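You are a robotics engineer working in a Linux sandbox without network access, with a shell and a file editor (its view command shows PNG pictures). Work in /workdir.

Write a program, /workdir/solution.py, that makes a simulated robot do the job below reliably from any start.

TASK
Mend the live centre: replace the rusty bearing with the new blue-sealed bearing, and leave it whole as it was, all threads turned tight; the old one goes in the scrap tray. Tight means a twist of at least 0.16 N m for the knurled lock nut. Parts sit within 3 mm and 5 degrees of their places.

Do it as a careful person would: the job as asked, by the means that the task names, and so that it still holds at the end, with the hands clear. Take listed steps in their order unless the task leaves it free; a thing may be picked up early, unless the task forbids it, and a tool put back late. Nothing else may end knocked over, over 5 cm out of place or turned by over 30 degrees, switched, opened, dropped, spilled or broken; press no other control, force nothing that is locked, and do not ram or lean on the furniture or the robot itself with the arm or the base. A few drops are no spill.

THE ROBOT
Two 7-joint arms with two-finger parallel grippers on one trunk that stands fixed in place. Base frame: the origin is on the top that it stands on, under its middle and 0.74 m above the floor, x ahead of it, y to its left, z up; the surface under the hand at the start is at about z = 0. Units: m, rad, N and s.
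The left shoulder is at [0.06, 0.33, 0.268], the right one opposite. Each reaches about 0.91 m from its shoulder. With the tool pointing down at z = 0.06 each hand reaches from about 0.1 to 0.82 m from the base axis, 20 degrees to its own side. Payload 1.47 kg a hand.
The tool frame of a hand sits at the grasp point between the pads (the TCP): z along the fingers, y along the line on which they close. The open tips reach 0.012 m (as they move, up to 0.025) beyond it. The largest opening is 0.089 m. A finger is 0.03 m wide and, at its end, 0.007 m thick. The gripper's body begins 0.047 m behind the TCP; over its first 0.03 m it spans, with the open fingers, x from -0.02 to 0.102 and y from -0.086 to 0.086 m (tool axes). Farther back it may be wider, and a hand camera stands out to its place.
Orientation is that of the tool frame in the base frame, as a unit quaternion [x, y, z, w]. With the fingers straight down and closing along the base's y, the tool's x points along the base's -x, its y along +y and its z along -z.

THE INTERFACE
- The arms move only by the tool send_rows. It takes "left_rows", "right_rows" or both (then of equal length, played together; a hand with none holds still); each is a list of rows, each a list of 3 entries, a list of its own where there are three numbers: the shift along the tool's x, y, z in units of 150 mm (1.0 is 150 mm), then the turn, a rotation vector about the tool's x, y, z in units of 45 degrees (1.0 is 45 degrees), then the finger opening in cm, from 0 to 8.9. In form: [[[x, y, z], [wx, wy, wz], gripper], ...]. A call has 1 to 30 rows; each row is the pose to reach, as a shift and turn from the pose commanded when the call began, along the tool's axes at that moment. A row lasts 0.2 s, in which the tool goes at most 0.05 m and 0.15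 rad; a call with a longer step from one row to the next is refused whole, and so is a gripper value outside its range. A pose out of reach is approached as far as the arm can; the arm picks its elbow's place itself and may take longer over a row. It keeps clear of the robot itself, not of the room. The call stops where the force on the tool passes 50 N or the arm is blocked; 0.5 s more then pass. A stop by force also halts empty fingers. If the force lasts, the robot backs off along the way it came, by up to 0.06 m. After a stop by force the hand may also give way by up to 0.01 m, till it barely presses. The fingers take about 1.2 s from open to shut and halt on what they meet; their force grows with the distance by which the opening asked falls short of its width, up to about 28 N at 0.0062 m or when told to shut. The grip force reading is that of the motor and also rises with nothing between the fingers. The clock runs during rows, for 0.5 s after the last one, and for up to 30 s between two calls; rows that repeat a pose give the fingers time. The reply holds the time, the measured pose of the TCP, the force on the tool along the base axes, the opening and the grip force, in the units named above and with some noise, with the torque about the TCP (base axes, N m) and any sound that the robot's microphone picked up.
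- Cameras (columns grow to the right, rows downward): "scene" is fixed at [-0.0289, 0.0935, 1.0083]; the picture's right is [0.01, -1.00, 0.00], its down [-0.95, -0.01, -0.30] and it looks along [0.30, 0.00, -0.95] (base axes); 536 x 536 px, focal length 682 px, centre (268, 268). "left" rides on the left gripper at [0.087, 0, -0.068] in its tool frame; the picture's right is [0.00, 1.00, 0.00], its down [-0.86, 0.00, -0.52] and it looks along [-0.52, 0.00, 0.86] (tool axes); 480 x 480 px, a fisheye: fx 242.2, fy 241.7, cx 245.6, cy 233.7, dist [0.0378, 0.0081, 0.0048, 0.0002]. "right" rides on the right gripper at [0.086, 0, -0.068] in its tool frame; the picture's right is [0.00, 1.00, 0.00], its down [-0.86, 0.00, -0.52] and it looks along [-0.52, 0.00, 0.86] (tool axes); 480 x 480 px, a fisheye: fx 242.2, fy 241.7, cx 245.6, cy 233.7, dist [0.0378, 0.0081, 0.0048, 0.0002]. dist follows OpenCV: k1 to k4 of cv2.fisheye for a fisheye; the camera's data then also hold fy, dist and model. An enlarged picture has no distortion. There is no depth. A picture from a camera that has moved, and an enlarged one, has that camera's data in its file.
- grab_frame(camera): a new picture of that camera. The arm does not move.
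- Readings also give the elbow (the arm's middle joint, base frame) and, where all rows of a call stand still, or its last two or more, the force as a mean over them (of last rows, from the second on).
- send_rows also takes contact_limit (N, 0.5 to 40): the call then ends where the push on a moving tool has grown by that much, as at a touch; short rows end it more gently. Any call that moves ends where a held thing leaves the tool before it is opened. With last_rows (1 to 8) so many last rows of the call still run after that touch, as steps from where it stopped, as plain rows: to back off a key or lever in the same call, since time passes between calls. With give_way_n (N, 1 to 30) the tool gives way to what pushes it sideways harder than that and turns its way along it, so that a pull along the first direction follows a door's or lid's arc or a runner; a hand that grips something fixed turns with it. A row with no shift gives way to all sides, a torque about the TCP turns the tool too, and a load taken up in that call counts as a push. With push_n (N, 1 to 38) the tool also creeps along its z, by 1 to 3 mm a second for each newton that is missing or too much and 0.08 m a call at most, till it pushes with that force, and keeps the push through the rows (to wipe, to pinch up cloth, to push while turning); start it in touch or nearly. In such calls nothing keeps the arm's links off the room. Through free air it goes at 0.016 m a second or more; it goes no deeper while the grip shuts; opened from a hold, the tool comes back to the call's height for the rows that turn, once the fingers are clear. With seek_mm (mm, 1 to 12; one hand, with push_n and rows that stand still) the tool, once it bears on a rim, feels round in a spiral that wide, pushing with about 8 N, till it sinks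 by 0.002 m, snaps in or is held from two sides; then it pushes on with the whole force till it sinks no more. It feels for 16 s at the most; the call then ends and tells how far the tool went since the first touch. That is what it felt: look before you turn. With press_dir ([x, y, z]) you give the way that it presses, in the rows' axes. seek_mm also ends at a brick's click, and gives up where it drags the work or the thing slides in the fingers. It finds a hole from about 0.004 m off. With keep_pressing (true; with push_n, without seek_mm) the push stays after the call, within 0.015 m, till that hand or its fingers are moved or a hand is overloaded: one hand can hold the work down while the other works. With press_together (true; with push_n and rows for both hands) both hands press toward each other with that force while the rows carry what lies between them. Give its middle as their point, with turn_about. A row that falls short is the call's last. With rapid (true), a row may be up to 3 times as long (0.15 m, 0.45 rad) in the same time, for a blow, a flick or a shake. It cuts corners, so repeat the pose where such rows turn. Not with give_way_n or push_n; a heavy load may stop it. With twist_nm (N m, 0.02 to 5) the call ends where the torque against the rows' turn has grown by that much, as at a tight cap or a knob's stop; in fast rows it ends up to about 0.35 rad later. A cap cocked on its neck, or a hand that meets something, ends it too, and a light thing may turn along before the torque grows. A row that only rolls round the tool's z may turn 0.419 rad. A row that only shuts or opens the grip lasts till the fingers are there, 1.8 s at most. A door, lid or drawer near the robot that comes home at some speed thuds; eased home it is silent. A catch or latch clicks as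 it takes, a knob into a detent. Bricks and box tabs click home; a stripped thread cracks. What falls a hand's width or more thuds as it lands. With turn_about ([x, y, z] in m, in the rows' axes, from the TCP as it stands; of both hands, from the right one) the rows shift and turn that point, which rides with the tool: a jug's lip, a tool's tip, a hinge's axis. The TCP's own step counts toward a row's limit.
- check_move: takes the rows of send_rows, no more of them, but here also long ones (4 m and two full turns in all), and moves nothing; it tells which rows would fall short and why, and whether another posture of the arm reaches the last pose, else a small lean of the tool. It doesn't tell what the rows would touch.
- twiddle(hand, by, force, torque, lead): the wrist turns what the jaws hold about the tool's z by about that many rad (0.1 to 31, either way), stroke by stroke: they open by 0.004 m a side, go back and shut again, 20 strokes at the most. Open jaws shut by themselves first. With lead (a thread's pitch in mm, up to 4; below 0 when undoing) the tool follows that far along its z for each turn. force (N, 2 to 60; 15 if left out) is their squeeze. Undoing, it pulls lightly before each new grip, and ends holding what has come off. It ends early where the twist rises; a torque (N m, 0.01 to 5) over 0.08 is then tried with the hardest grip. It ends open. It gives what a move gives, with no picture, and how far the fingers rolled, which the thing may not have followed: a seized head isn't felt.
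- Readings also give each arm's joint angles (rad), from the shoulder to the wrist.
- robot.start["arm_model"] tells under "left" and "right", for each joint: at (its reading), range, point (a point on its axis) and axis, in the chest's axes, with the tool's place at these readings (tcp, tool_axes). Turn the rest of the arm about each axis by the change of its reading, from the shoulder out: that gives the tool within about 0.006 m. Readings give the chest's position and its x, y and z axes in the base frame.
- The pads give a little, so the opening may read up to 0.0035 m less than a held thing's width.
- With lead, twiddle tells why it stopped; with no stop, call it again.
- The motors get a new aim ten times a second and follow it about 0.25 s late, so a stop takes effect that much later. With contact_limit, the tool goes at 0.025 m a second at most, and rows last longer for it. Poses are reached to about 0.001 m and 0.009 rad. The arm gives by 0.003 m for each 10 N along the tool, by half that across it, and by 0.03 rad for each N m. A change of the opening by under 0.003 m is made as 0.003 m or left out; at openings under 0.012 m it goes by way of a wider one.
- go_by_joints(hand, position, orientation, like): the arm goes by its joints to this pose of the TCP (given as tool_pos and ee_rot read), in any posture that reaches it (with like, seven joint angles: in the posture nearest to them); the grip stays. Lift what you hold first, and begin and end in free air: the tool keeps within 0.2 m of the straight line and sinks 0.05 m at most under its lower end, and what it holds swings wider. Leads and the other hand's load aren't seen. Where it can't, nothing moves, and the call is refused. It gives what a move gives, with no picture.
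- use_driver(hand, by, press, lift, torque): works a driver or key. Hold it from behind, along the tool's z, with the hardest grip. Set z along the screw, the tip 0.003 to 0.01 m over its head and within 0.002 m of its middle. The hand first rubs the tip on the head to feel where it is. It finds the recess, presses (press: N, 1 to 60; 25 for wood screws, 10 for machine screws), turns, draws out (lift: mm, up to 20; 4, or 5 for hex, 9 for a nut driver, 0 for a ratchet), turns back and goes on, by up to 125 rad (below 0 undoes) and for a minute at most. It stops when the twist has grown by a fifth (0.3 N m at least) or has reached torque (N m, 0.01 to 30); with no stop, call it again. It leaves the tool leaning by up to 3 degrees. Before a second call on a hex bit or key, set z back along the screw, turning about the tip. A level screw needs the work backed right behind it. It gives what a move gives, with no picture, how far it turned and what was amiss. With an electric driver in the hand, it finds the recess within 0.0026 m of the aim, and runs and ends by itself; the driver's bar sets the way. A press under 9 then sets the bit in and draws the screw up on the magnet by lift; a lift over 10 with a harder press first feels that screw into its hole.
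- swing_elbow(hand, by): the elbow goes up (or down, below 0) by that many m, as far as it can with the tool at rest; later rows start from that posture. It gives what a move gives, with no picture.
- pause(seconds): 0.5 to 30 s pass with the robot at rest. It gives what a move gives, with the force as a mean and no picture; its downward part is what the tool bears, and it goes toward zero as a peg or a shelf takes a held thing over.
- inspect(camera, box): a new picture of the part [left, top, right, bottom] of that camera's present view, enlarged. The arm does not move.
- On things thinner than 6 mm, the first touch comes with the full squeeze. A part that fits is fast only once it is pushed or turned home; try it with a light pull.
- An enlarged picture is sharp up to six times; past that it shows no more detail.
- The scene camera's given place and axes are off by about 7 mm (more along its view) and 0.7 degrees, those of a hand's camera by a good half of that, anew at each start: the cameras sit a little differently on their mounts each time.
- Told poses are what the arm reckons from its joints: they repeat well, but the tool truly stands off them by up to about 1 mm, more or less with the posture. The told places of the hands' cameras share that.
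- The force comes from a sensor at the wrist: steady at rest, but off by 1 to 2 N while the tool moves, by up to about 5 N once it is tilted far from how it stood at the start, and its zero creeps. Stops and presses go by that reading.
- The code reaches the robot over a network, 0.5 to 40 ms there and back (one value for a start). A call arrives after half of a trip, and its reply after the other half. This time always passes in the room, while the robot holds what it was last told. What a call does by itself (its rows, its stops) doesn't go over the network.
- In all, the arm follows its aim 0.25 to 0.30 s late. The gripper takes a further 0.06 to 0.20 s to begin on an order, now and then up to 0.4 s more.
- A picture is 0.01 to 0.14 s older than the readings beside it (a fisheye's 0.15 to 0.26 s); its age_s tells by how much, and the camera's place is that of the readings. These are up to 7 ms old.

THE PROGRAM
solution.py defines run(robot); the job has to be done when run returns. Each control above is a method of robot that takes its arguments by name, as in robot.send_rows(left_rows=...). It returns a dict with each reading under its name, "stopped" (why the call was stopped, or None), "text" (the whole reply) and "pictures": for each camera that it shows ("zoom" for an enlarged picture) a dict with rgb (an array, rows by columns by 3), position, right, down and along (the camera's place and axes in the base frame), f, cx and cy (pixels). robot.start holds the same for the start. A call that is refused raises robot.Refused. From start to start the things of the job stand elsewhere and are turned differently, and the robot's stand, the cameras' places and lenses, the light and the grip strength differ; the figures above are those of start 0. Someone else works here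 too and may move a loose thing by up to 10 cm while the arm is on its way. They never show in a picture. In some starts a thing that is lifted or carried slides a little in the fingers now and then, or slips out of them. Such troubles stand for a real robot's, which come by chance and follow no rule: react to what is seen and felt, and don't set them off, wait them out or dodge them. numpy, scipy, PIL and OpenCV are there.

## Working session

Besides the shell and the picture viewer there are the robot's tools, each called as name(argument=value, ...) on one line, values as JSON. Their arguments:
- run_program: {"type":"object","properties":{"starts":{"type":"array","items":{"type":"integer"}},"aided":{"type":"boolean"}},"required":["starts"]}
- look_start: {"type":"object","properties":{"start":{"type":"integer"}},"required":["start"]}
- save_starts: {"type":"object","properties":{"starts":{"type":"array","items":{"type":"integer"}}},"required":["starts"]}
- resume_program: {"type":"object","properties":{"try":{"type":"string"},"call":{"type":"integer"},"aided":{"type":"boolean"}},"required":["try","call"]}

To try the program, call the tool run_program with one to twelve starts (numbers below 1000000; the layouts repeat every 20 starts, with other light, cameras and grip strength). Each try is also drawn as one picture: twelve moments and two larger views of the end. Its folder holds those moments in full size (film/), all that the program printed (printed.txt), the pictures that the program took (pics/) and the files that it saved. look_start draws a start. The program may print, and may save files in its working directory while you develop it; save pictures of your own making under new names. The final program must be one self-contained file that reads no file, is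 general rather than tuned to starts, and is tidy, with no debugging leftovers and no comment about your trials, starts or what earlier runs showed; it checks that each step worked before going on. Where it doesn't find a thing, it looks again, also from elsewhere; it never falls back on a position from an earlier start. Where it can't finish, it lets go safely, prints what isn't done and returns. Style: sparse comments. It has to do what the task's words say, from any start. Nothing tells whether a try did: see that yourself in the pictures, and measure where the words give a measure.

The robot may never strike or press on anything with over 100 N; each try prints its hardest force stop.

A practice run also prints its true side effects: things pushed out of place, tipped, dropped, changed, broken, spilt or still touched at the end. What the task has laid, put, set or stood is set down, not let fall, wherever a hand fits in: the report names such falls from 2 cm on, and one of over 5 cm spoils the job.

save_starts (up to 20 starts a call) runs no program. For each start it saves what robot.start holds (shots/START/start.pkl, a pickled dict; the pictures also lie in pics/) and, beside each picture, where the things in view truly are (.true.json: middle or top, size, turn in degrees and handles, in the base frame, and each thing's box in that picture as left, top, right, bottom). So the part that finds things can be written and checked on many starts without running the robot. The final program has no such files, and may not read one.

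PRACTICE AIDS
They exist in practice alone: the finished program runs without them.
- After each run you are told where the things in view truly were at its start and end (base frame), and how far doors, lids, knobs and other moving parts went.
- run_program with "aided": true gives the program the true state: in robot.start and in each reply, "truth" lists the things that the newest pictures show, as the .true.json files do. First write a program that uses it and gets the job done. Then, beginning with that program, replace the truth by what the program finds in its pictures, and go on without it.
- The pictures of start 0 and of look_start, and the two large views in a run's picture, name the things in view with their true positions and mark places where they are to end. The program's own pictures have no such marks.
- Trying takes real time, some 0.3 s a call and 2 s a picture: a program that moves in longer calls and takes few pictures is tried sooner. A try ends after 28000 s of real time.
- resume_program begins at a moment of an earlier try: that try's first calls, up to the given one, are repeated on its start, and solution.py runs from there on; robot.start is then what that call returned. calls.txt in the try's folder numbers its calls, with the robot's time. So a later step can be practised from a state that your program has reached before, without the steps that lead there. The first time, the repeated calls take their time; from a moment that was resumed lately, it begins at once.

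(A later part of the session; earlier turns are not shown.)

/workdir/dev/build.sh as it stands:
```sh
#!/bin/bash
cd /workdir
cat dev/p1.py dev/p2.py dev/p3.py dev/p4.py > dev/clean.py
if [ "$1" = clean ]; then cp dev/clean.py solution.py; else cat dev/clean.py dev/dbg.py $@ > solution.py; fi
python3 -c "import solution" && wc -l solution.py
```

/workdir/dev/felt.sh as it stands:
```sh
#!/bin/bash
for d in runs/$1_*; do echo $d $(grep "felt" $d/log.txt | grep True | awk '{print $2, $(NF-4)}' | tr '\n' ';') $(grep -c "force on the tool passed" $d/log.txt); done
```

```bash
cd /workdir; dev/felt.sh 054; n=$(grep -n "cannot get there" runs/054_start434/log.txt | cut -d: -f1); sed -n "$((n-110)),$((n+25))p" runs/054_start434/log.txt | cut -c1-210
```

```text
runs/054_start401 blue 0.2;spacer 0.1;red 0.2;lock 0.6;cone -0.4; 0
runs/054_start402 blue 0.1;spacer -0.2;red -0.3;lock 0.1;cone -0.3; 0
runs/054_start404 blue 0.4;spacer 0.4;red 0.5;lock 0.6;cone 0.0; 0
runs/054_start405 blue -0.6;spacer -0.6;red -0.4;lock 0.1;cone -0.9; 0
runs/054_start407 blue 0.1;spacer 0.1;red -0.0;lock 0.2;cone 0.1; 0
runs/054_start408 blue 0.5;spacer 0.3;red 0.3;lock 0.6;cone -0.4; 0
runs/054_start412 blue 0.2;spacer 0.3;red 0.4;lock 0.4;cone 0.2; 0
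runs/054_start413 blue 0.1;spacer 0.0;red 0.2;lock 0.5;cone 0.1; 0
runs/054_start414 blue 0.1;spacer -0.2;red -0.2;lock 0.2;cone -1.0; 0
runs/054_start418 blue 0.2;spacer 0.2;red 0.3;lock 0.9;cone -0.4; 0
runs/054_start419 blue 0.4;spacer 0.6;red 0.6;lock 1.0;cone 0.3; 0
runs/054_start434 blue -0.4;spacer -0.2;red -0.1;lock 0.1;cone 0.0; 0
      #58 113.9 send8 p=[0.1422, -0.0574, 0.1089] yaw=90 tilt=0.2 F=[0.5, 0.1, -0.5] Tz=0.000 w=0.0415  
      #59 115.0 send1 p=[0.1418, -0.0575, 0.1089] yaw=90 tilt=0.3 F=[-1.7, 0.0, 0.2] Tz=0.000 w=0.0296  
      #60 117.4 send9 p=[0.1418, -0.0573, 0.1095] yaw=-127 tilt=0.1 F=[1.0, 4.3, -7.9] Tz=-0.030 w=0.0296  
      #61 120.2 send8 p=[0.1419, -0.0572, 0.1096] yaw=90 tilt=0.2 F=[0.0, 0.2, -0.1] Tz=0.000 w=0.0420  
      #62 121.6 send1 p=[0.1418, -0.0573, 0.1096] yaw=90 tilt=0.1 F=[-0.7, -0.2, 0.3] Tz=0.020 w=0.0299  
      #63 124.0 send9 p=[0.1414, -0.0575, 0.1104] yaw=-127 tilt=0.0 F=[1.0, 4.1, -7.8] Tz=-0.020 w=0.0299  
      #64 127.0 send8 p=[0.1416, -0.0573, 0.1098] yaw=90 tilt=0.2 F=[-0.1, 0.6, -0.3] Tz=0.000 w=0.0412  
      #65 128.4 send1 p=[0.1417, -0.0573, 0.1099] yaw=90 tilt=0.2 F=[0.8, 0.4, 0.2] Tz=0.010 w=0.0296  
      #66 130.7 send9 p=[0.1414, -0.0575, 0.1105] yaw=-127 tilt=0.0 F=[0.8, 4.2, -6.5] Tz=-0.030 w=0.0296  
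      #67 133.7 send8 p=[0.1417, -0.0575, 0.1112] yaw=90 tilt=0.2 F=[0.3, 0.3, 0.0] Tz=0.000 w=0.0415  
      #68 135.1 send1 p=[0.1417, -0.0575, 0.1111] yaw=90 tilt=0.2 F=[0.2, 0.3, 0.2] Tz=-0.010 w=0.0287  
      #69 137.5 send9 p=[0.1415, -0.0573, 0.1118] yaw=-127 tilt=0.1 F=[1.2, 4.3, -8.0] Tz=-0.030 w=0.0287  
      #70 140.5 send8 p=[0.1417, -0.0573, 0.1117] yaw=90 tilt=0.2 F=[-0.1, 0.4, -0.2] Tz=0.000 w=0.0412  
      #71 141.9 send1 p=[0.1416, -0.0573, 0.1117] yaw=90 tilt=0.2 F=[-0.4, 0.0, -0.1] Tz=-0.010 w=0.0296  
      #72 144.3 send9 p=[0.1414, -0.0573, 0.1123] yaw=-126 tilt=0.0 F=[1.9, 3.7, -7.9] Tz=-0.040 w=0.0296  
      #73 147.3 send8 p=[0.1418, -0.0575, 0.1126] yaw=90 tilt=0.1 F=[0.5, 0.1, 0.2] Tz=0.000 w=0.0415  
      #74 148.6 send1 p=[0.1416, -0.0575, 0.1126] yaw=90 tilt=0.1 F=[0.0, 0.2, 0.3] Tz=0.000 w=0.0299  
      #75 151.0 send9 p=[0.1416, -0.0572, 0.113] yaw=-126 tilt=0.1 F=[2.1, 4.0, -7.8] Tz=-0.040 w=0.0299  
      #76 154.0 send8 p=[0.1423, -0.0578, 0.1126] yaw=90 tilt=0.1 F=[-0.1, 0.1, 0.0] Tz=0.000 w=0.0409  
      #77 155.2 send1 p=[0.1419, -0.0578, 0.1127] yaw=90 tilt=0.3 F=[-2.4, 0.1, 0.6] Tz=-0.010 w=0.0299  
      #78 157.6 send9 p=[0.1416, -0.0572, 0.1134] yaw=-126 tilt=0.1 F=[1.7, 3.8, -8.0] Tz=-0.040 w=0.0299  
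      #79 160.6 send8 p=[0.1411, -0.0581, 0.1131] yaw=90 tilt=0.3 F=[0.6, 0.7, -0.1] Tz=0.000 w=0.0420  
      #80 162.0 send1 p=[0.1413, -0.0569, 0.1133] yaw=90 tilt=0.3 F=[0.7, 0.3, 0.2] Tz=0.010 w=0.0296  
      #81 164.3 send9 p=[0.1413, -0.0577, 0.1141] yaw=-126 tilt=0.3 F=[0.9, 3.4, -8.0] Tz=-0.030 w=0.0296  
      #82 167.3 send8 p=[0.1416, -0.0573, 0.1145] yaw=90 tilt=0.2 F=[0.1, -0.1, -0.4] Tz=-0.010 w=0.0415  
      #83 168.5 send1 p=[0.1415, -0.0573, 0.1145] yaw=90 tilt=0.2 F=[-0.3, 0.0, 0.2] Tz=-0.010 w=0.0293  
      #84 170.9 send9 p=[0.1415, -0.0573, 0.1151] yaw=-127 tilt=0.1 F=[0.9, 4.3, -7.8] Tz=-0.030 w=0.0293  
      #85 173.9 send8 p=[0.1415, -0.0572, 0.1152] yaw=90 tilt=0.0 F=[0.2, -0.2, 0.2] Tz=-0.010 w=0.0412  
      #86 175.3 send1 p=[0.1416, -0.0572, 0.1153] yaw=90 tilt=0.1 F=[0.6, -0.4, 0.3] Tz=-0.010 w=0.0296  
      #87 177.7 send9 p=[0.1423, -0.0576, 0.1181] yaw=-127 tilt=0.1 F=[-0.1, 0.1, -0.9] Tz=0.000 w=0.0296  
      #88 179.4 send6 p=[0.1414, -0.0574, 0.131] yaw=-127 tilt=0.1 F=[0.4, 0.0, -0.7] Tz=-0.010 w=0.0296 {'contact_limit': 6} 
   share 0.72
   mount 0.7220850498402486 [-0.0039 -0.0009 -0.0028  0.0023 -0.0055 -0.0042] [ 0.1416 -0.0574  0.    ]
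      #89 180.7 send1 p=[0.1413, -0.0575, 0.1395] yaw=-127 tilt=0.1 F=[-0.1, -0.4, -0.5] Tz=0.000 w=0.0296  
>> park lock nut t=181 #89
      #90 183.5 go_b p=[0.1414, -0.0569, 0.2495] yaw=-127 tilt=0.1 F=[0.2, 0.1, -0.9] Tz=-0.010 w=0.0296  
      #91 185.1 go_b p=[0.2684, -0.1554, 0.2498] yaw=157 tilt=0.2 F=[-0.1, 0.3, -0.4] Tz=-0.010 w=0.0296  
      #92 186.3 go_b p=[0.2688, -0.1552, 0.1396] yaw=158 tilt=0.1 F=[0.1, 0.3, -0.6] Tz=-0.010 w=0.0296  
   hover right [ 0.2685 -0.1548  0.1395] strain 0.00 q [ 0.716 -0.588 -0.021  2.838 -0.014  0.892 -2.044]
      #94 190.5 send18 p=[0.2685, -0.1548, 0.0528] yaw=158 tilt=0.1 F=[0.7, -0.1, -0.4] Tz=-0.010 w=0.0296 {'contact_limit': 10} 
      #95 193.3 send12 p=[0.2686, -0.1545, 0.0273] yaw=158 tilt=0.1 F=[0.8, 0.1, 0.1] Tz=0.000 w=0.0296 {'contact_limit': 4} stopped in row 11 (right hand): the force on the tool change
      #96 194.7 send2 p=[0.2686, -0.1545, 0.0273] yaw=158 tilt=0.1 F=[0.5, 0.0, 0.0] Tz=-0.010 w=0.0435  
      #97 196.8 send8 p=[0.2678, -0.1553, 0.14] yaw=158 tilt=0.1 F=[-0.1, -0.1, -0.2] Tz=-0.010 w=0.0435  
>> put_by red bearing t=197 #97
>> pull_off red bearing t=197 #97
      #98 197.8 send1 p=[0.2678, -0.1553, 0.1399] yaw=158 tilt=0.1 F=[0.0, 0.0, 0.2] Tz=-0.010 w=0.0508  
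      #99 199.3 go_b p=[0.2687, -0.1548, 0.2495] yaw=158 tilt=0.3 F=[0.3, -0.3, -0.5] Tz=-0.010 w=0.0508  
      #100 200.7 go_b p=[0.1409, -0.0573, 0.25] yaw=-158 tilt=0.2 F=[0.7, -0.3, -0.2] Tz=0.000 w=0.0508  
      #101 201.9 go_b p=[0.1416, -0.0579, 0.1379] yaw=-158 tilt=0.0 F=[0.4, 0.3, 0.0] Tz=-0.010 w=0.0508  
   hover right [ 0.1416 -0.0574  0.1379] strain 1.28 q [ 1.279 -0.531  0.     2.805  0.     0.867 -2.255]
      #103 205.7 send16 p=[0.1418, -0.057, 0.0917] yaw=-158 tilt=0.1 F=[0.6, 0.5, -0.1] Tz=-0.010 w=0.0508 {'contact_limit': 5} 
      #104 207.3 send2 p=[0.1418, -0.057, 0.0917] yaw=-158 tilt=0.1 F=[0.6, 0.4, 0.0] Tz=0.000 w=0.0348  
      #105 209.9 send10 p=[0.1419, -0.0572, 0.1384] yaw=-158 tilt=0.2 F=[0.4, 0.3, -0.7] Tz=-0.010 w=0.0348  
>> park red bearing t=210 #105
      #106 212.6 go_b p=[0.1417, -0.0573, 0.2503] yaw=-158 tilt=0.1 F=[0.6, 0.0, -0.8] Tz=-0.010 w=0.0348  
      #107 219.2 go_b p=[0.4035, -0.3983, 0.2501] yaw=180 tilt=0.2 F=[0.3, 0.1, -0.5] Tz=-0.010 w=0.0348  
      #108 220.4 go_b p=[0.403, -0.3985, 0.1377] yaw=180 tilt=0.2 F=[0.1, -0.1, -0.8] Tz=-0.010 w=0.0348  
   hover right [ 0.4033 -0.3985  0.1379] strain 0.17 q [-0.209 -0.271  0.01   2.601  0.007  0.813  2.941]
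      #110 224.6 send18 p=[0.403, -0.3988, 0.0511] yaw=180 tilt=0.2 F=[0.3, 0.2, -1.0] Tz=0.000 w=0.0348 {'contact_limit': 10} 
      #111 227.5 send12 p=[0.4034, -0.3988, 0.0258] yaw=180 tilt=0.2 F=[0.2, 0.2, 0.3] Tz=0.000 w=0.0348 {'contact_limit': 4} stopped in row 11 (right hand): the force on the tool change
      #112 228.6 send2 p=[0.4034, -0.3988, 0.0258] yaw=180 tilt=0.2 F=[0.3, 0.4, 0.0] Tz=0.000 w=0.0487  
      #113 230.8 send8 p=[0.4033, -0.3985, 0.1387] yaw=180 tilt=0.1 F=[0.1, 0.2, 0.0] Tz=-0.010 w=0.0487  
>> put_by spacer t=231 #113
>> pull_off spacer t=231 #113
      #114 232.2 send1 p=[0.4032, -0.3983, 0.1377] yaw=180 tilt=0.1 F=[0.3, 0.0, -0.4] Tz=-0.020 w=0.0461  
      #115 233.6 go_b p=[0.4031, -0.3979, 0.2508] yaw=180 tilt=0.3 F=[0.1, 0.0, -0.2] Tz=-0.010 w=0.0461  
      #116 235.9 go_b p=[0.1409, -0.0576, 0.2498] yaw=-90 tilt=0.2 F=[-0.3, 0.0, -0.4] Tz=-0.010 w=0.0461  
      #117 237.1 go_b p=[0.1416, -0.0575, 0.141] yaw=-90 tilt=0.2 F=[0.1, 0.1, -0.4] Tz=0.000 w=0.0461  
   hover right [ 0.1416 -0.0574  0.141 ] strain 0.97 q [ 1.215 -0.534  0.068  2.796  0.044  0.883  2.819]
      #119 238.5 send4 p=[0.1419, -0.0573, 0.1224] yaw=-90 tilt=0.2 F=[0.3, 0.2, -0.3] Tz=-0.010 w=0.0461 {'contact_limit': 10} 
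      #120 242.1 send15 p=[0.142, -0.0575, 0.0764] yaw=-90 tilt=0.2 F=[0.1, 0.4, -0.2] Tz=0.000 w=0.0461 {'contact_limit': 5} 
      #121 243.7 send2 p=[0.1419, -0.0575, 0.0765] yaw=-90 tilt=0.2 F=[0.1, 0.1, 0.1] Tz=0.000 w=0.0299  
      #122 246.8 send13 p=[0.1414, -0.0574, 0.1412] yaw=-90 tilt=0.2 F=[0.0, -0.1, -0.8] Tz=0.000 w=0.0299  
>> park spacer t=247 #122
      #123 249.6 go_b p=[0.0492, -0.096, 0.1411] yaw=-45 tilt=0.1 F=[-0.2, 0.1, -0.7] Tz=-0.010 w=0.0299  
   hover right [ 0.0492 -0.0956  0.141 ] strain 2.76 q [ 1.559 -0.784  0.065  2.939  0.054  0.988  2.363]
      #125 253.9 send18 p=[0.0495, -0.0958, 0.0537] yaw=-45 tilt=0.3 F=[0.1, -0.2, -0.1] Tz=-0.010 w=0.0299 {'contact_limit': 10} 
      #126 256.6 send12 p=[0.0494, -0.0955, 0.0286] yaw=-45 tilt=0.1 F=[0.2, 0.2, 0.3] Tz=-0.010 w=0.0299 {'contact_limit': 4} stopped in row 11 (right hand): the force on the tool change
      #127 257.8 send2 p=[0.0494, -0.0955, 0.0286] yaw=-45 tilt=0.1 F=[0.1, 0.1, 0.1] Tz=-0.010 w=0.0441  
      #128 260.0 send8 p=[0.0488, -0.0956, 0.1413] yaw=-45 tilt=0.1 F=[-0.2, 0.0, 0.0] Tz=-0.010 w=0.0441  
>> scrap rusty bearing t=260 #128
>> pull_off rusty bearing t=260 #128
      #129 261.2 send1 p=[0.0487, -0.0957, 0.1411] yaw=-45 tilt=0.1 F=[0.2, -0.2, -0.3] Tz=-0.010 w=0.0580  
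      #130 262.7 go_b p=[0.1421, -0.057, 0.1375] yaw=-90 tilt=0.2 F=[0.2, -0.2, 0.2] Tz=-0.020 w=0.0580  
   hover right [ 0.1416 -0.0574  0.1373] strain 1.29 q [ 1.216 -0.522  0.063  2.8    0.044  0.867  2.817]
      #132 264.3 send5 p=[0.1418, -0.057, 0.1146] yaw=-90 tilt=0.3 F=[0.3, 0.2, 0.2] Tz=-0.010 w=0.0580 {'contact_limit': 10} 
      #133 268.5 send18 p=[0.1414, -0.0574, 0.0613] yaw=-90 tilt=0.2 F=[0.2, 0.2, -0.2] Tz=-0.010 w=0.0580 {'contact_limit': 5} 
      #134 270.6 send2 p=[0.1413, -0.0575, 0.0612] yaw=-90 tilt=0.3 F=[0.0, 0.3, 0.2] Tz=0.000 w=0.0420  
      #135 274.4 send16 p=[0.1413, -0.0574, 0.1374] yaw=-90 tilt=0.1 F=[-0.1, 0.1, -0.9] Tz=-0.020 w=0.0420  
      #136 275.8 go_b p=[0.1412, -0.0567, 0.2496] yaw=-90 tilt=0.3 F=[0.3, 0.3, -0.5] Tz=-0.010 w=0.0420  
      #137 277.7 go_b p=[0.3532, -0.2728, 0.2497] yaw=-135 tilt=0.3 F=[0.2, 0.0, -0.8] Tz=-0.010 w=0.0420  
      #138 278.9 go_b p=[0.3532, -0.2722, 0.1406] yaw=-135 tilt=0.2 F=[0.2, -0.3, -0.6] Tz=-0.010 w=0.0420  
   hover right [ 0.3534 -0.2724  0.1413] strain 0.00 q [ 0.195 -0.478  0.     2.759  0.     0.857  2.552]
   score scrap tray ['0.81', '0.54', '0.51', '0.43']
   score scrap tray ['0.81', '0.54', '0.51', '0.46']
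   share 0.69
   confirm scrap tray True 
      #142 280.2 send1 p=[0.3534, -0.269, 0.1411] yaw=-135 tilt=0.2 F=[-0.2, 0.2, -0.7] Tz=0.000 w=0.0420  
   hover right [ 0.3535 -0.2685  0.1413] strain 0.00 q [ 0.199 -0.475  0.005  2.758  0.005  0.855  2.559]
      #144 284.5 send18 p=[0.353, -0.2687, 0.0545] yaw=-135 tilt=0.2 F=[0.1, -0.1, -0.9] Tz=-0.010 w=0.0420 {'contact_limit': 10} 
      #145 287.2 send12 p=[0.3539, -0.2687, 0.0292] yaw=-135 tilt=0.2 F=[-0.3, -0.1, 0.5] Tz=0.000 w=0.0420 {'contact_limit': 4} stopped in row 11 (right hand): the force on the tool change
      #146 288.6 send2 p=[0.3538, -0.2687, 0.0292] yaw=-135 tilt=0.3 F=[0.0, -0.1, 0.1] Tz=-0.010 w=0.0560  
      #147 290.8 send8 p=[0.3531, -0.2689, 0.1382] yaw=-135 tilt=0.3 F=[0.1, 0.4, -0.1] Tz=-0.020 w=0.0560  
   score scrap tray ['1.00', '0.64', '0.55', '0.52']
   score scrap tray ['1.00', '0.64', '0.52', '0.51']
   share 0.82
   confirm scrap tray True 
>> fit_on blue bearing t=291 #149
>> pick_up blue bearing t=291 #149
      #150 292.6 send1 p=[0.353, -0.2689, 0.1379] yaw=-135 tilt=0.3 F=[0.4, 0.3, -0.2] Tz=-0.020 w=0.0600  
Trying again: the hand cannot get there.
>> recover blue bearing t=293 #150
      #151 293.9 send1 p=[0.3533, -0.2691, 0.1499] yaw=-135 tilt=0.2 F=[0.2, 0.1, -0.4] Tz=-0.010 w=0.0600  
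      #152 295.3 send1 p=[0.3534, -0.2691, 0.1498] yaw=-135 tilt=0.2 F=[0.1, -0.1, -0.4] Tz=-0.010 w=0.0241  
      #153 296.6 go_b p=[0.3537, -0.2691, 0.2497] yaw=-135 tilt=0.3 F=[-0.1, -0.1, -0.6] Tz=-0.020 w=0.0241  
      #154 298.6 go_b p=[0.1413, -0.0575, 0.2498] yaw=-90 tilt=0.2 F=[0.4, -0.1, -0.1] Tz=-0.010 w=0.0241  
      #155 299.7 go_b p=[0.1415, -0.0575, 0.1494] yaw=-90 tilt=0.3 F=[0.0, 0.3, 0.2] Tz=-0.020 w=0.0241  
   hover right [ 0.1416 -0.0574  0.1495] strain 0.92 q [ 1.218 -0.552  0.065  2.78   0.04   0.916  2.822]
      #157 305.9 send28 p=[0.1418, -0.0573, 0.0673] yaw=-90 tilt=0.3 F=[0.2, 0.4, 0.0] Tz=-0.010 w=0.0241 {'contact_limit': 5} 
      #158 307.7 send6 p=[0.1414, -0.0575, 0.1496] yaw=-90 tilt=0.1 F=[0.0, 0.1, 0.0] Tz=-0.020 w=0.0241  
   felt blue bearing False -5.7 mm over its seat
>> hunt blue bearing t=308 #158
      #159 309.2 go_b p=[0.1414, -0.0578, 0.33] yaw=-90 tilt=0.2 F=[0.1, 0.3, 0.2] Tz=-0.010 w=0.0241  
      #160 311.2 go_b p=[0.1036, 0.0605, 0.33] yaw=-60 tilt=0.1 F=[-0.1, 0.1, 0.2] Tz=-0.020 w=0.0241  
      #161 312.9 go_b p=[0.1038, 0.0608, 0.3001] yaw=-60 tilt=0.0 F=[0.2, -0.2, 0.0] Tz=-0.010 w=0.0241  
      #164 314.7 go_b p=[0.1037, 0.0611, 0.4199] yaw=-60 tilt=0.1 F=[-0.2, -0.1, 0.0] Tz=-0.030 w=0.0241  
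      #165 321.0 go_b p=[0.0037, 0.061, 0.4196] yaw=-120 tilt=0.1 F=[0.0, -0.2, 0.0] Tz=-0.010 w=0.0241  
      #166 322.2 go_b p=[0.0036, 0.0608, 0.299] yaw=-120 tilt=0.0 F=[-0.2, 0.2, -0.4] Tz=-0.010 w=0.0241  
   search blue bearing 2 views 0.55 0.7s [('0.96', ([0.0437, 0.1415, 0.006 ]), ([0., 0., 1.])), ('0.33', ([ 0.1477, -0.1145,  0.035 ]), ([0.71, 0.71, 0.  ])), ('0.28', ([ 0.0837, -0.0425,  0.035 ]), ([-0.71,  0
   search blue bearing 2 views 0.18 0.1s [('1.00', ([0.0457, 0.1395, 0.006 ]), ([0., 0., 1.])), ('0.21', ([0.0137, 0.1315, 0.021 ]), ([-0.38,  0.92,  0.  ]))]
      #169 324.7 go_b p=[0.0036, 0.0608, 0.4207] yaw=-120 tilt=0.3 F=[0.0, 0.0, 0.4] Tz=-0.010 w=0.0241  
      #170 327.4 go_b p=[-0.0852, 0.219, 0.4192] yaw=149 tilt=0.2 F=[-0.3, -0.1, -0.6] Tz=-0.010 w=0.0241  
      REFUSED go_by_joints it found no way there; nothing moved
      #171 328.2 send1 p=[-0.0862, 0.2216, 0.4056] yaw=149 tilt=0.2 F=[-0.3, 0.1, 0.0] Tz=-0.010 w=0.0241  
      #172 329.0 send1 p=[-0.0872, 0.2233, 0.3921] yaw=149 tilt=0.2 F=[0.3, 0.2, -0.2] Tz=-0.010 w=0.0241  
      #173 329.8 send1 p=[-0.087, 0.2233, 0.3767] yaw=149 tilt=0.2 F=[0.1, 0.1, -0.2] Tz=-0.020 w=0.0241  
```

```bash
cd /workdir; grep -E "^>>|Trying|examine|felt|hover left|SQUEEZE|REFUSED|calibrated" runs/054_start434/log.txt | cut -c1-200 | sed -n '1,6p;20,75p'; cat dev/t22.py; ls runs/054_start434/*.pkl | tr '\n' ' '
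```

```text
   hover left [0.4125 0.1405 0.48  ] strain 0.00 q [ 0.483 -0.136  0.01   1.452 -0.002  1.826  0.888]
   calibrated right None [-0.0029 -0.0005 -0.0034  0.0017 -0.0077 -0.003 ]  walls [(([-0.71,  0.7 ,  0.  ]), (0.54)), (([ 0.71, -0.7 , -0.  ]), (1.24)), (([ 0.7 ,  0.71, -0.  ]), (0.45))]
>> put_by cone head t=28 #20
>> pull_off cone head t=28 #20
>> park cone head t=44 #26
>> put_by lock nut t=61 #34
Trying again: the hand cannot get there.
>> recover blue bearing t=293 #150
   felt blue bearing False -5.7 mm over its seat
>> hunt blue bearing t=308 #158
      REFUSED go_by_joints it found no way there; nothing moved
>> back_out  t=332 #176
   SQUEEZE 170.8 cost 182.1 [-0.0954  0.1888  0.3528] [0.1765 0.0598 0.33  ] None
   examine blue bearing False [0.0457 0.1395 0.006 ]  
   examine blue bearing False [ 0.1016 -0.0694  0.035 ]  
   SQUEEZE 5.2 cost 5.9 [ 0.0171 -0.0701  0.33  ] [0.0207 0.083  0.33  ] None
   examine blue bearing False [ 0.1696 -0.0174  0.021 ]  
   SQUEEZE 3.9 cost 4.6 [ 0.0201 -0.0744  0.33  ] [0.0237 0.0787 0.33  ] None
   examine blue bearing False [ 0.1556 -0.0034  0.021 ]  
   examine blue bearing False [ 0.1276 -0.1114  0.021 ]  
   examine blue bearing False [ 0.0988 -0.0881  0.0216]  
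   SQUEEZE 29.4 cost 36.0 [ 0.3335 -0.1509  0.33  ] [0.2063 0.0819 0.33  ] None
   examine blue bearing False [ 0.1916 -0.0674  0.035 ]  
      REFUSED go_by_joints it found no way there; nothing moved
>> back_out  t=515 #343
      REFUSED go_by_joints it found no way there; nothing moved
>> back_out  t=526 #352
   SQUEEZE 174.2 cost 185.7 [-0.0955  0.1892  0.354 ] [0.1756 0.0598 0.33  ] None
   examine blue bearing True [0.0443 0.1279 0.0181]  [0. 0. 1.]
>> fit_on blue bearing t=528 #353
>> pick_up blue bearing t=528 #353
   SQUEEZE 11.1 cost 18.3 [-0.0955  0.1892  0.354 ] [0.0763 0.0621 0.1401] None
>> centre blue bearing t=549 #363
   SQUEEZE 26.8 cost 68.6 [0.0441 0.1405 0.1196] [ 0.1416 -0.0573  0.1373] blue bearing
   felt blue bearing True -0.4 mm over its seat
>> fit_on spacer t=582 #378
>> pick_up spacer t=582 #378
Trying again: the fingers have not closed on the spacer as they should.
>> recover spacer t=596 #388
   felt spacer False -6.1 mm over its seat
>> hunt spacer t=610 #395
   SQUEEZE 28.7 cost 31.8 [-0.0507 -0.0961  0.3   ] [-0.0007 -0.0095  0.3   ] None
   SQUEEZE 15.7 cost 16.9 [-0.0507 -0.0961  0.3   ] [ 0.0993 -0.0095  0.3   ] None
   SQUEEZE 3.2 cost 6.6 [0.1018 0.0071 0.33  ] [-0.0327  0.0891  0.33  ] None
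   SQUEEZE 139.9 cost 156.9 [-0.0327  0.0891  0.33  ] [-0.1746 -0.1439  0.33  ] None
   SQUEEZE 25.3 cost 29.8 [-0.0327  0.0891  0.33  ] [-0.0401 -0.2258  0.33  ] None
   examine spacer True [-0.0367 -0.0701  0.009 ]  [0. 0. 1.]
>> fit_on spacer t=642 #428
>> pick_up spacer t=642 #428
   felt spacer True -0.2 mm over its seat
>> fit_on red bearing t=714 #466
>> pick_up red bearing t=714 #466
   felt red bearing True -0.1 mm over its seat
>> fit_on lock nut t=756 #492
>> pick_up lock nut t=756 #492
>> centre lock nut t=771 #502
>> screw_on  t=777 #505
   felt lock nut True 0.1 mm over its seat
>> fit_on cone head t=902 #573
>> pick_up cone head t=902 #573
>> centre cone head t=919 #583
   felt cone head True 0.0 mm over its seat
import sys,os
sys.path.insert(0,'/workdir'); os.chdir('/tmp')
exec(open('/workdir/dev/clean.py').read()+open('/workdir/dev/dbg.py').read())
print=_print
class R:
    start={}
    Refused=Exception
j=load_state(R(),'/workdir/runs/%s/state_%s.pkl'%tuple(sys.argv[1:3]))
arm=j.arm; pilot=j.pilot
print('at',arm.pos,arm.read('joint angles'),arm.held and arm.held.name,[ (t.name,t.base) for t in j.things]); print('walls',j.room.walls)
def blame(joints,opening,spare=()):
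    middles,radii=arm.spheres(joints,opening)
    things=[t for t in j.things if t.base is not None and t not in (arm.held,*spare)]
    obs={'other':pilot.other.gap(middles),**{t.name:t.gap(middles) for t in things},**{'solid%d'%k:distance(middles,s) for k,s in enumerate(j.room.solids)},
         **{'wall%d'%k:o-middles@w for k,(w,o) in enumerate(j.room.walls)}}
    room=j.room.gap(middles); obs['cells']=np.where(room<np.min([v for k,v in obs.items() if k[:4] in('soli','wall')],0)-1e-9,room,9)
    out=[]
    for k,v in obs.items():
        for s in np.nonzero(v-radii<0.01)[0]: out.append('%s:s%d:%.0f'%(k,s,1000*(v[s]-radii[s])))
    return ' '.join(out)+' effort %.1f'%arm.effort(joints)
def hover(self, places, rots, lift, opening, extra=0.0, spare=()):
    behind = places + lift * way_back(rots)
    joints = arm.posture(behind, rots)
    a,b=self.cost(places, rots, opening, spare), self.strain(joints, opening, spare)
    cost = a+b + extra
    cost = cost + 0.1 * np.nan_to_num(abs(joints - arm.read('joint angles')).max(-1))
    ex=extra+0*cost
    for k in np.argsort(cost)[:int(sys.argv[4]) if len(sys.argv)>4 else 6]:
        print('%.2f (%.1f %.1f %.1f)'%(cost[k],a[k],b[k],ex[k]),places[k],'pitch %.2f'%np.arcsin(rots[k][2,0]),joints[k].round(2),'|',blame(arm.posture(places[k],rots[k]),opening,spare))
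    k=np.argmin(cost); pos,rot=behind[k],rots[k]
    for height in (0, 0.17, 0.2, 0.25, 0.33, 0.42):
        stops = [(np.append(at[:2], height), axes) for at, axes in ((arm.pos, arm.rot), (pos, rot)) if at[2] < height - 0.01] + [(pos, rot)]
        js = [arm.read('joint angles'), *[arm.posture(*stop) for stop in stops]]
        path = np.concatenate([np.linspace(*leg, 30) for leg in zip(js, js[1:])])
        strain = self.strain(path, arm.opening)
        print(height,'max %.2f mean %.2f'%(strain.max(),strain.mean()),np.argmax(strain),blame(path[np.argmax(strain)],arm.opening))
    sys.exit()
Pilot.hover=hover
exec(sys.argv[3])
runs/054_start434/search_168.pkl runs/054_start434/search_193.pkl runs/054_start434/search_212.pkl runs/054_start434/search_218.pkl runs/054_start434/search_233.pkl runs/054_start434/search_239.pkl runs/054_start434/search_253.pkl runs/054_start434/search_261.pkl runs/054_start434/search_275.pkl runs/054_start434/search_294.pkl runs/054_start434/search_302.pkl runs/054_start434/search_314.pkl runs/054_start434/search_332.pkl runs/054_start434/search_344.pkl runs/054_start434/search_353.pkl runs/054_start434/search_412.pkl runs/054_start434/search_419.pkl runs/054_start434/search_428.pkl runs/054_start434/state_105.pkl runs/054_start434/state_113.pkl runs/054_start434/state_122.pkl runs/054_start434/state_128.pkl runs/054_start434/state_135.pkl runs/054_start434/state_149.pkl runs/054_start434/state_20.pkl runs/054_start434/state_26.pkl runs/054_start434/state_34.pkl runs/054_start434/state_353.pkl runs/054_start434/state_366.pkl runs/054_start434/state_378.pkl runs/054_start434/state_428.pkl runs/054_start434/state_452.pkl runs/054_start434/state_466.pkl runs/054_start434/state_479.pkl runs/054_start434/state_492.pkl runs/054_start434/state_505.pkl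 runs/054_start434/state_573.pkl runs/054_start434/state_586.pkl runs/054_start434/state_89.pkl runs/054_start434/state_97.pkl 
```

```bash
cd /workdir; dev/build.sh >/dev/null; python dev/t22.py 054_start434 149 "arm.opening=0.06; print(pilot.other.pos, pilot.other.read('joint angles')); j.hover_to_pick(j.blue)" 8 | cut -c1-330; for s in 054_start414 053_start394 052_start374; do grep -E "hover left|spot blue" runs/$s/log.txt | head -3; done; grep -n "spot" runs/054_start434/log.txt | head -12; sed -n 1,25p runs/054_start434/log.txt | cut -c1-170
```

```text
at [ 0.3535 -0.2685  0.1373] [ 0.171 -0.469  0.035  2.763  0.023  0.843  2.545] None [('plate', array([ 0.1416, -0.0574,  0.    ])), ('scrap tray', array([ 0.3532, -0.2689,  0.    ])), ('spindle', array([ 0.1416, -0.0574,  0.    ])), ('cone head', array([ 0.3054, -0.4547,  0.    ])), ('lock nut', array([ 0.2685, -0.1548,  0.    
walls [(array([-0.7098,  0.7045,  0.    ]), np.float64(0.3983072296739407)), (array([ 0.7098, -0.7045, -0.    ]), np.float64(1.382848657897631)), (array([ 0.7045,  0.7098, -0.    ]), np.float64(0.5084678352198392))]
[0.4125 0.1405 0.48  ] [ 0.482 -0.136  0.012  1.452 -0.002  1.826  0.887]
80.67 (53.9 16.3 10.2) [0.0488 0.1356 0.0278] pitch 0.20 [ 1.64 -0.06 -0.    2.44 -0.16  0.59  0.59] | cells:s2:3 cells:s4:-9 cells:s5:7 cells:s6:-19 cells:s7:-15 cells:s8:-17 cells:s9:-17 cells:s10:-21 cells:s11:-2 cells:s12:2 cells:s14:1 cells:s15:6 effort 0.0
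83.34 (39.9 31.9 11.1) [0.0431 0.1369 0.0292] pitch -0.40 [ 1.78 -0.08 -0.    2.48 -0.61  0.61 -1.66] | solid0:s12:3 solid1:s16:6 solid2:s12:-2 cells:s1:-3 cells:s5:2 cells:s8:2 cells:s9:-29 cells:s10:-28 cells:s13:9 cells:s14:5 effort 0.0
86.54 (45.0 30.6 10.5) [0.0467 0.1404 0.0292] pitch -0.40 [ 1.77 -0.08 -0.    2.47 -0.61  0.61 -1.67] | solid0:s12:4 solid2:s12:1 cells:s1:-7 cells:s3:9 cells:s5:-3 cells:s6:6 cells:s7:7 cells:s8:4 cells:s9:-32 cells:s10:-28 cells:s13:7 cells:s14:3 effort 0.0
89.93 (64.7 14.5 10.2) [0.0488 0.1356 0.0278] pitch -0.20 [ 1.64 -0.06 -0.    2.44 -0.16  0.59 -2.55] | solid1:s12:-15 solid2:s12:-23 cells:s1:-9 cells:s3:3 cells:s5:-17 cells:s6:-17 cells:s7:-21 cells:s8:7 cells:s9:-19 cells:s10:-15 cells:s13:0 cells:s14:1 cells:s15:6 effort 0.0
91.12 (45.5 40.9 4.3) [0.0436 0.1433 0.0253] pitch 0.00 [ 1.61  0.13  0.    2.16  0.    0.85 -1.93] | other:s16:6 cells:s6:7 cells:s7:-8 cells:s9:-8 cells:s10:-16 cells:s11:-0 cells:s12:3 cells:s13:-20 cells:s14:-9 cells:s15:-12 cells:s16:-11 cells:s17:2 effort 0.0
91.43 (50.2 31.0 9.8) [0.0509 0.1447 0.0292] pitch -0.40 [ 1.76 -0.07 -0.    2.46 -0.61  0.6  -1.69] | solid0:s12:4 solid2:s12:5 cells:s1:-11 cells:s3:4 cells:s5:-9 cells:s6:-0 cells:s7:1 cells:s8:6 cells:s9:-31 cells:s10:-28 cells:s13:3 cells:s14:1 cells:s15:9 effort 0.0
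98.32 (57.3 29.7 11.1) [0.0431 0.1369 0.0292] pitch 0.40 [ 1.78 -0.08 -0.    2.48 -0.61  0.61  1.48] | solid1:s16:6 cells:s4:-3 cells:s5:2 cells:s6:-29 cells:s7:-28 cells:s8:2 cells:s11:3 cells:s12:-31 cells:s14:5 effort 0.0
100.63 (56.4 33.3 10.5) [0.0552 0.1489 0.0292] pitch -0.40 [ 1.75 -0.06 -0.    2.45 -0.6   0.6  -1.7 ] | solid0:s12:5 solid2:s12:9 cells:s1:-15 cells:s3:0 cells:s5:-15 cells:s6:-6 cells:s7:-5 cells:s8:9 cells:s9:-26 cells:s10:-28 cells:s13:-1 cells:s14:-0 cells:s15:6 effort 0.0
0 max 628.83 mean 233.73 23 cells:s0:-37 cells:s1:-45 cells:s2:-20 cells:s3:-44 cells:s4:-11 cells:s5:-60 cells:s6:-62 cells:s7:-66 cells:s8:-47 cells:s9:-52 cells:s10:-54 cells:s11:-84 cells:s12:-91 cells:s13:-5 cells:s14:-51 cells:s15:7 effort 0.0
0.17 max 594.96 mean 71.98 52 cells:s0:-45 cells:s1:-54 cells:s2:-36 cells:s3:-51 cells:s4:-19 cells:s5:-71 cells:s6:-75 cells:s7:-78 cells:s8:-53 cells:s9:-45 cells:s10:-41 cells:s11:-54 cells:s12:-61 cells:s13:-18 cells:s14:-22 effort 0.0
0.2 max 474.34 mean 53.78 52 cells:s0:-51 cells:s1:-57 cells:s2:-42 cells:s3:-68 cells:s4:-40 cells:s5:-71 cells:s6:-71 cells:s7:-41 cells:s8:-46 cells:s9:-28 cells:s10:-39 cells:s11:-14 cells:s12:-21 cells:s13:-14 cells:s14:8 effort 0.0
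0.25 max 309.70 mean 35.04 51 cells:s0:-48 cells:s1:-69 cells:s2:-32 cells:s3:-69 cells:s4:-48 cells:s5:-54 cells:s6:-12 cells:s7:9 cells:s8:-44 cells:s9:-16 cells:s10:6 effort 0.0
0.33 max 47.23 mean 10.04 78 other:s12:-28 cells:s1:10 cells:s2:7 cells:s3:3 cells:s4:-6 cells:s5:-5 cells:s6:-16 cells:s7:-11 cells:s8:-7 cells:s9:-7 cells:s10:-8 effort 0.0
0.42 max 80.91 mean 15.01 81 other:s11:2 other:s12:-37 cells:s1:3 cells:s2:2 cells:s3:-2 cells:s4:-7 cells:s5:-11 cells:s6:-26 cells:s7:-18 cells:s8:-12 cells:s9:-17 cells:s10:-13 effort 0.0
   spot blue bearing True 
   hover left [0.4123 0.1405 0.48  ] strain 0.00 q [ 0.384 -0.14   0.096  1.454  0.012  1.826  0.483]
   spot blue bearing False 
   spot blue bearing False 
   hover left [0.3801 0.2493 0.48  ] strain 0.00 q [ 0.269 -0.361 -0.012  1.662 -0.005  1.84  -2.496]
   spot blue bearing True 
   spot blue bearing True 
   hover left [0.448  0.2325 0.48  ] strain 0.00 q [ 0.202 -0.141  0.035  1.457  0.01   1.82  -2.121]
   spot blue bearing True 
1:   spot plate True 
2:   spot scrap tray True 
3:   spot blue bearing True 
9:   spot plate True 
10:   spot scrap tray True 
11:   spot blue bearing False 
19:   spot scrap tray True 
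20:   spot blue bearing False 
   spot plate True 
   spot scrap tray True 
   spot blue bearing True 
      #1 5.7 go_b p=[0.4123, 0.1402, 0.4797] yaw=23 tilt=0.2 F=[0.1, 0.1, 0.0] Tz=0.000 w=0.0887  
   hover left [0.4125 0.1405 0.48  ] strain 0.00 q [ 0.483 -0.136  0.01   1.452 -0.002  1.826  0.888]
      #3 8.9 go_b p=[0.1284, -0.1974, 0.3402] yaw=-100 tilt=0.2 F=[0.2, 0.2, -0.2] Tz=0.000 w=0.0887  
      #6 11.6 go_b p=[0.2514, -0.1654, 0.3396] yaw=-50 tilt=0.2 F=[0.0, 0.0, -0.6] Tz=0.000 w=0.0887  
      #9 13.7 go_b p=[0.3048, -0.0497, 0.3396] yaw=0 tilt=0.4 F=[-0.1, 0.0, 0.0] Tz=-0.010 w=0.0887  
   spot plate True 
   spot scrap tray True 
   spot blue bearing False 
      #12 17.7 go_b p=[0.1374, -0.0676, 0.3301] yaw=-72 tilt=0.1 F=[0.6, -0.2, -0.2] Tz=0.010 w=0.0887  
      #13 19.1 go_b p=[0.1375, -0.0673, 0.1697] yaw=-72 tilt=0.0 F=[0.5, -0.3, -0.2] Tz=0.010 w=0.0887  
      #16 20.7 go_b p=[0.1372, -0.0678, 0.2503] yaw=-72 tilt=0.2 F=[-0.2, -0.2, 0.3] Tz=-0.010 w=0.0887  
      #17 27.0 go_b p=[0.138, -0.0676, 0.2499] yaw=-144 tilt=0.2 F=[0.3, 0.0, -0.3] Tz=-0.010 w=0.0887  
      #18 28.1 go_b p=[0.1375, -0.0675, 0.1699] yaw=-144 tilt=0.4 F=[-0.3, -0.1, 0.1] Tz=0.000 w=0.0887  
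   share 0.79
   mount 0.7857133563069776 [-0.0029 -0.0005 -0.0034  0.0017 -0.0077 -0.003 ] [ 0.1409 -0.0574  0.    ]
   spot scrap tray True 
   spot blue bearing False 
   calibrated right None [-0.0029 -0.0005 -0.0034  0.0017 -0.0077 -0.003 ]  walls [(([-0.71,  0.7 ,  0.  ]), (0.54)), (([ 0.71, -0.7 , -0.  ]), (1.24)), (([ 0.7 ,  0.71, 
>> put_by cone head t=28 #20
>> pull_off cone head t=28 #20
      #21 31.3 send1 p=[0.1373, -0.0674, 0.17] yaw=-144 tilt=0.3 F=[0.1, 0.1, 0.0] Tz=-0.010 w=0.0679  
      #22 32.5 go_b p=[0.1405, -0.0579, 0.1618] yaw=-158 tilt=0.3 F=[-0.3, 0.1, -0.1] Tz=0.010 w=0.0679  
```

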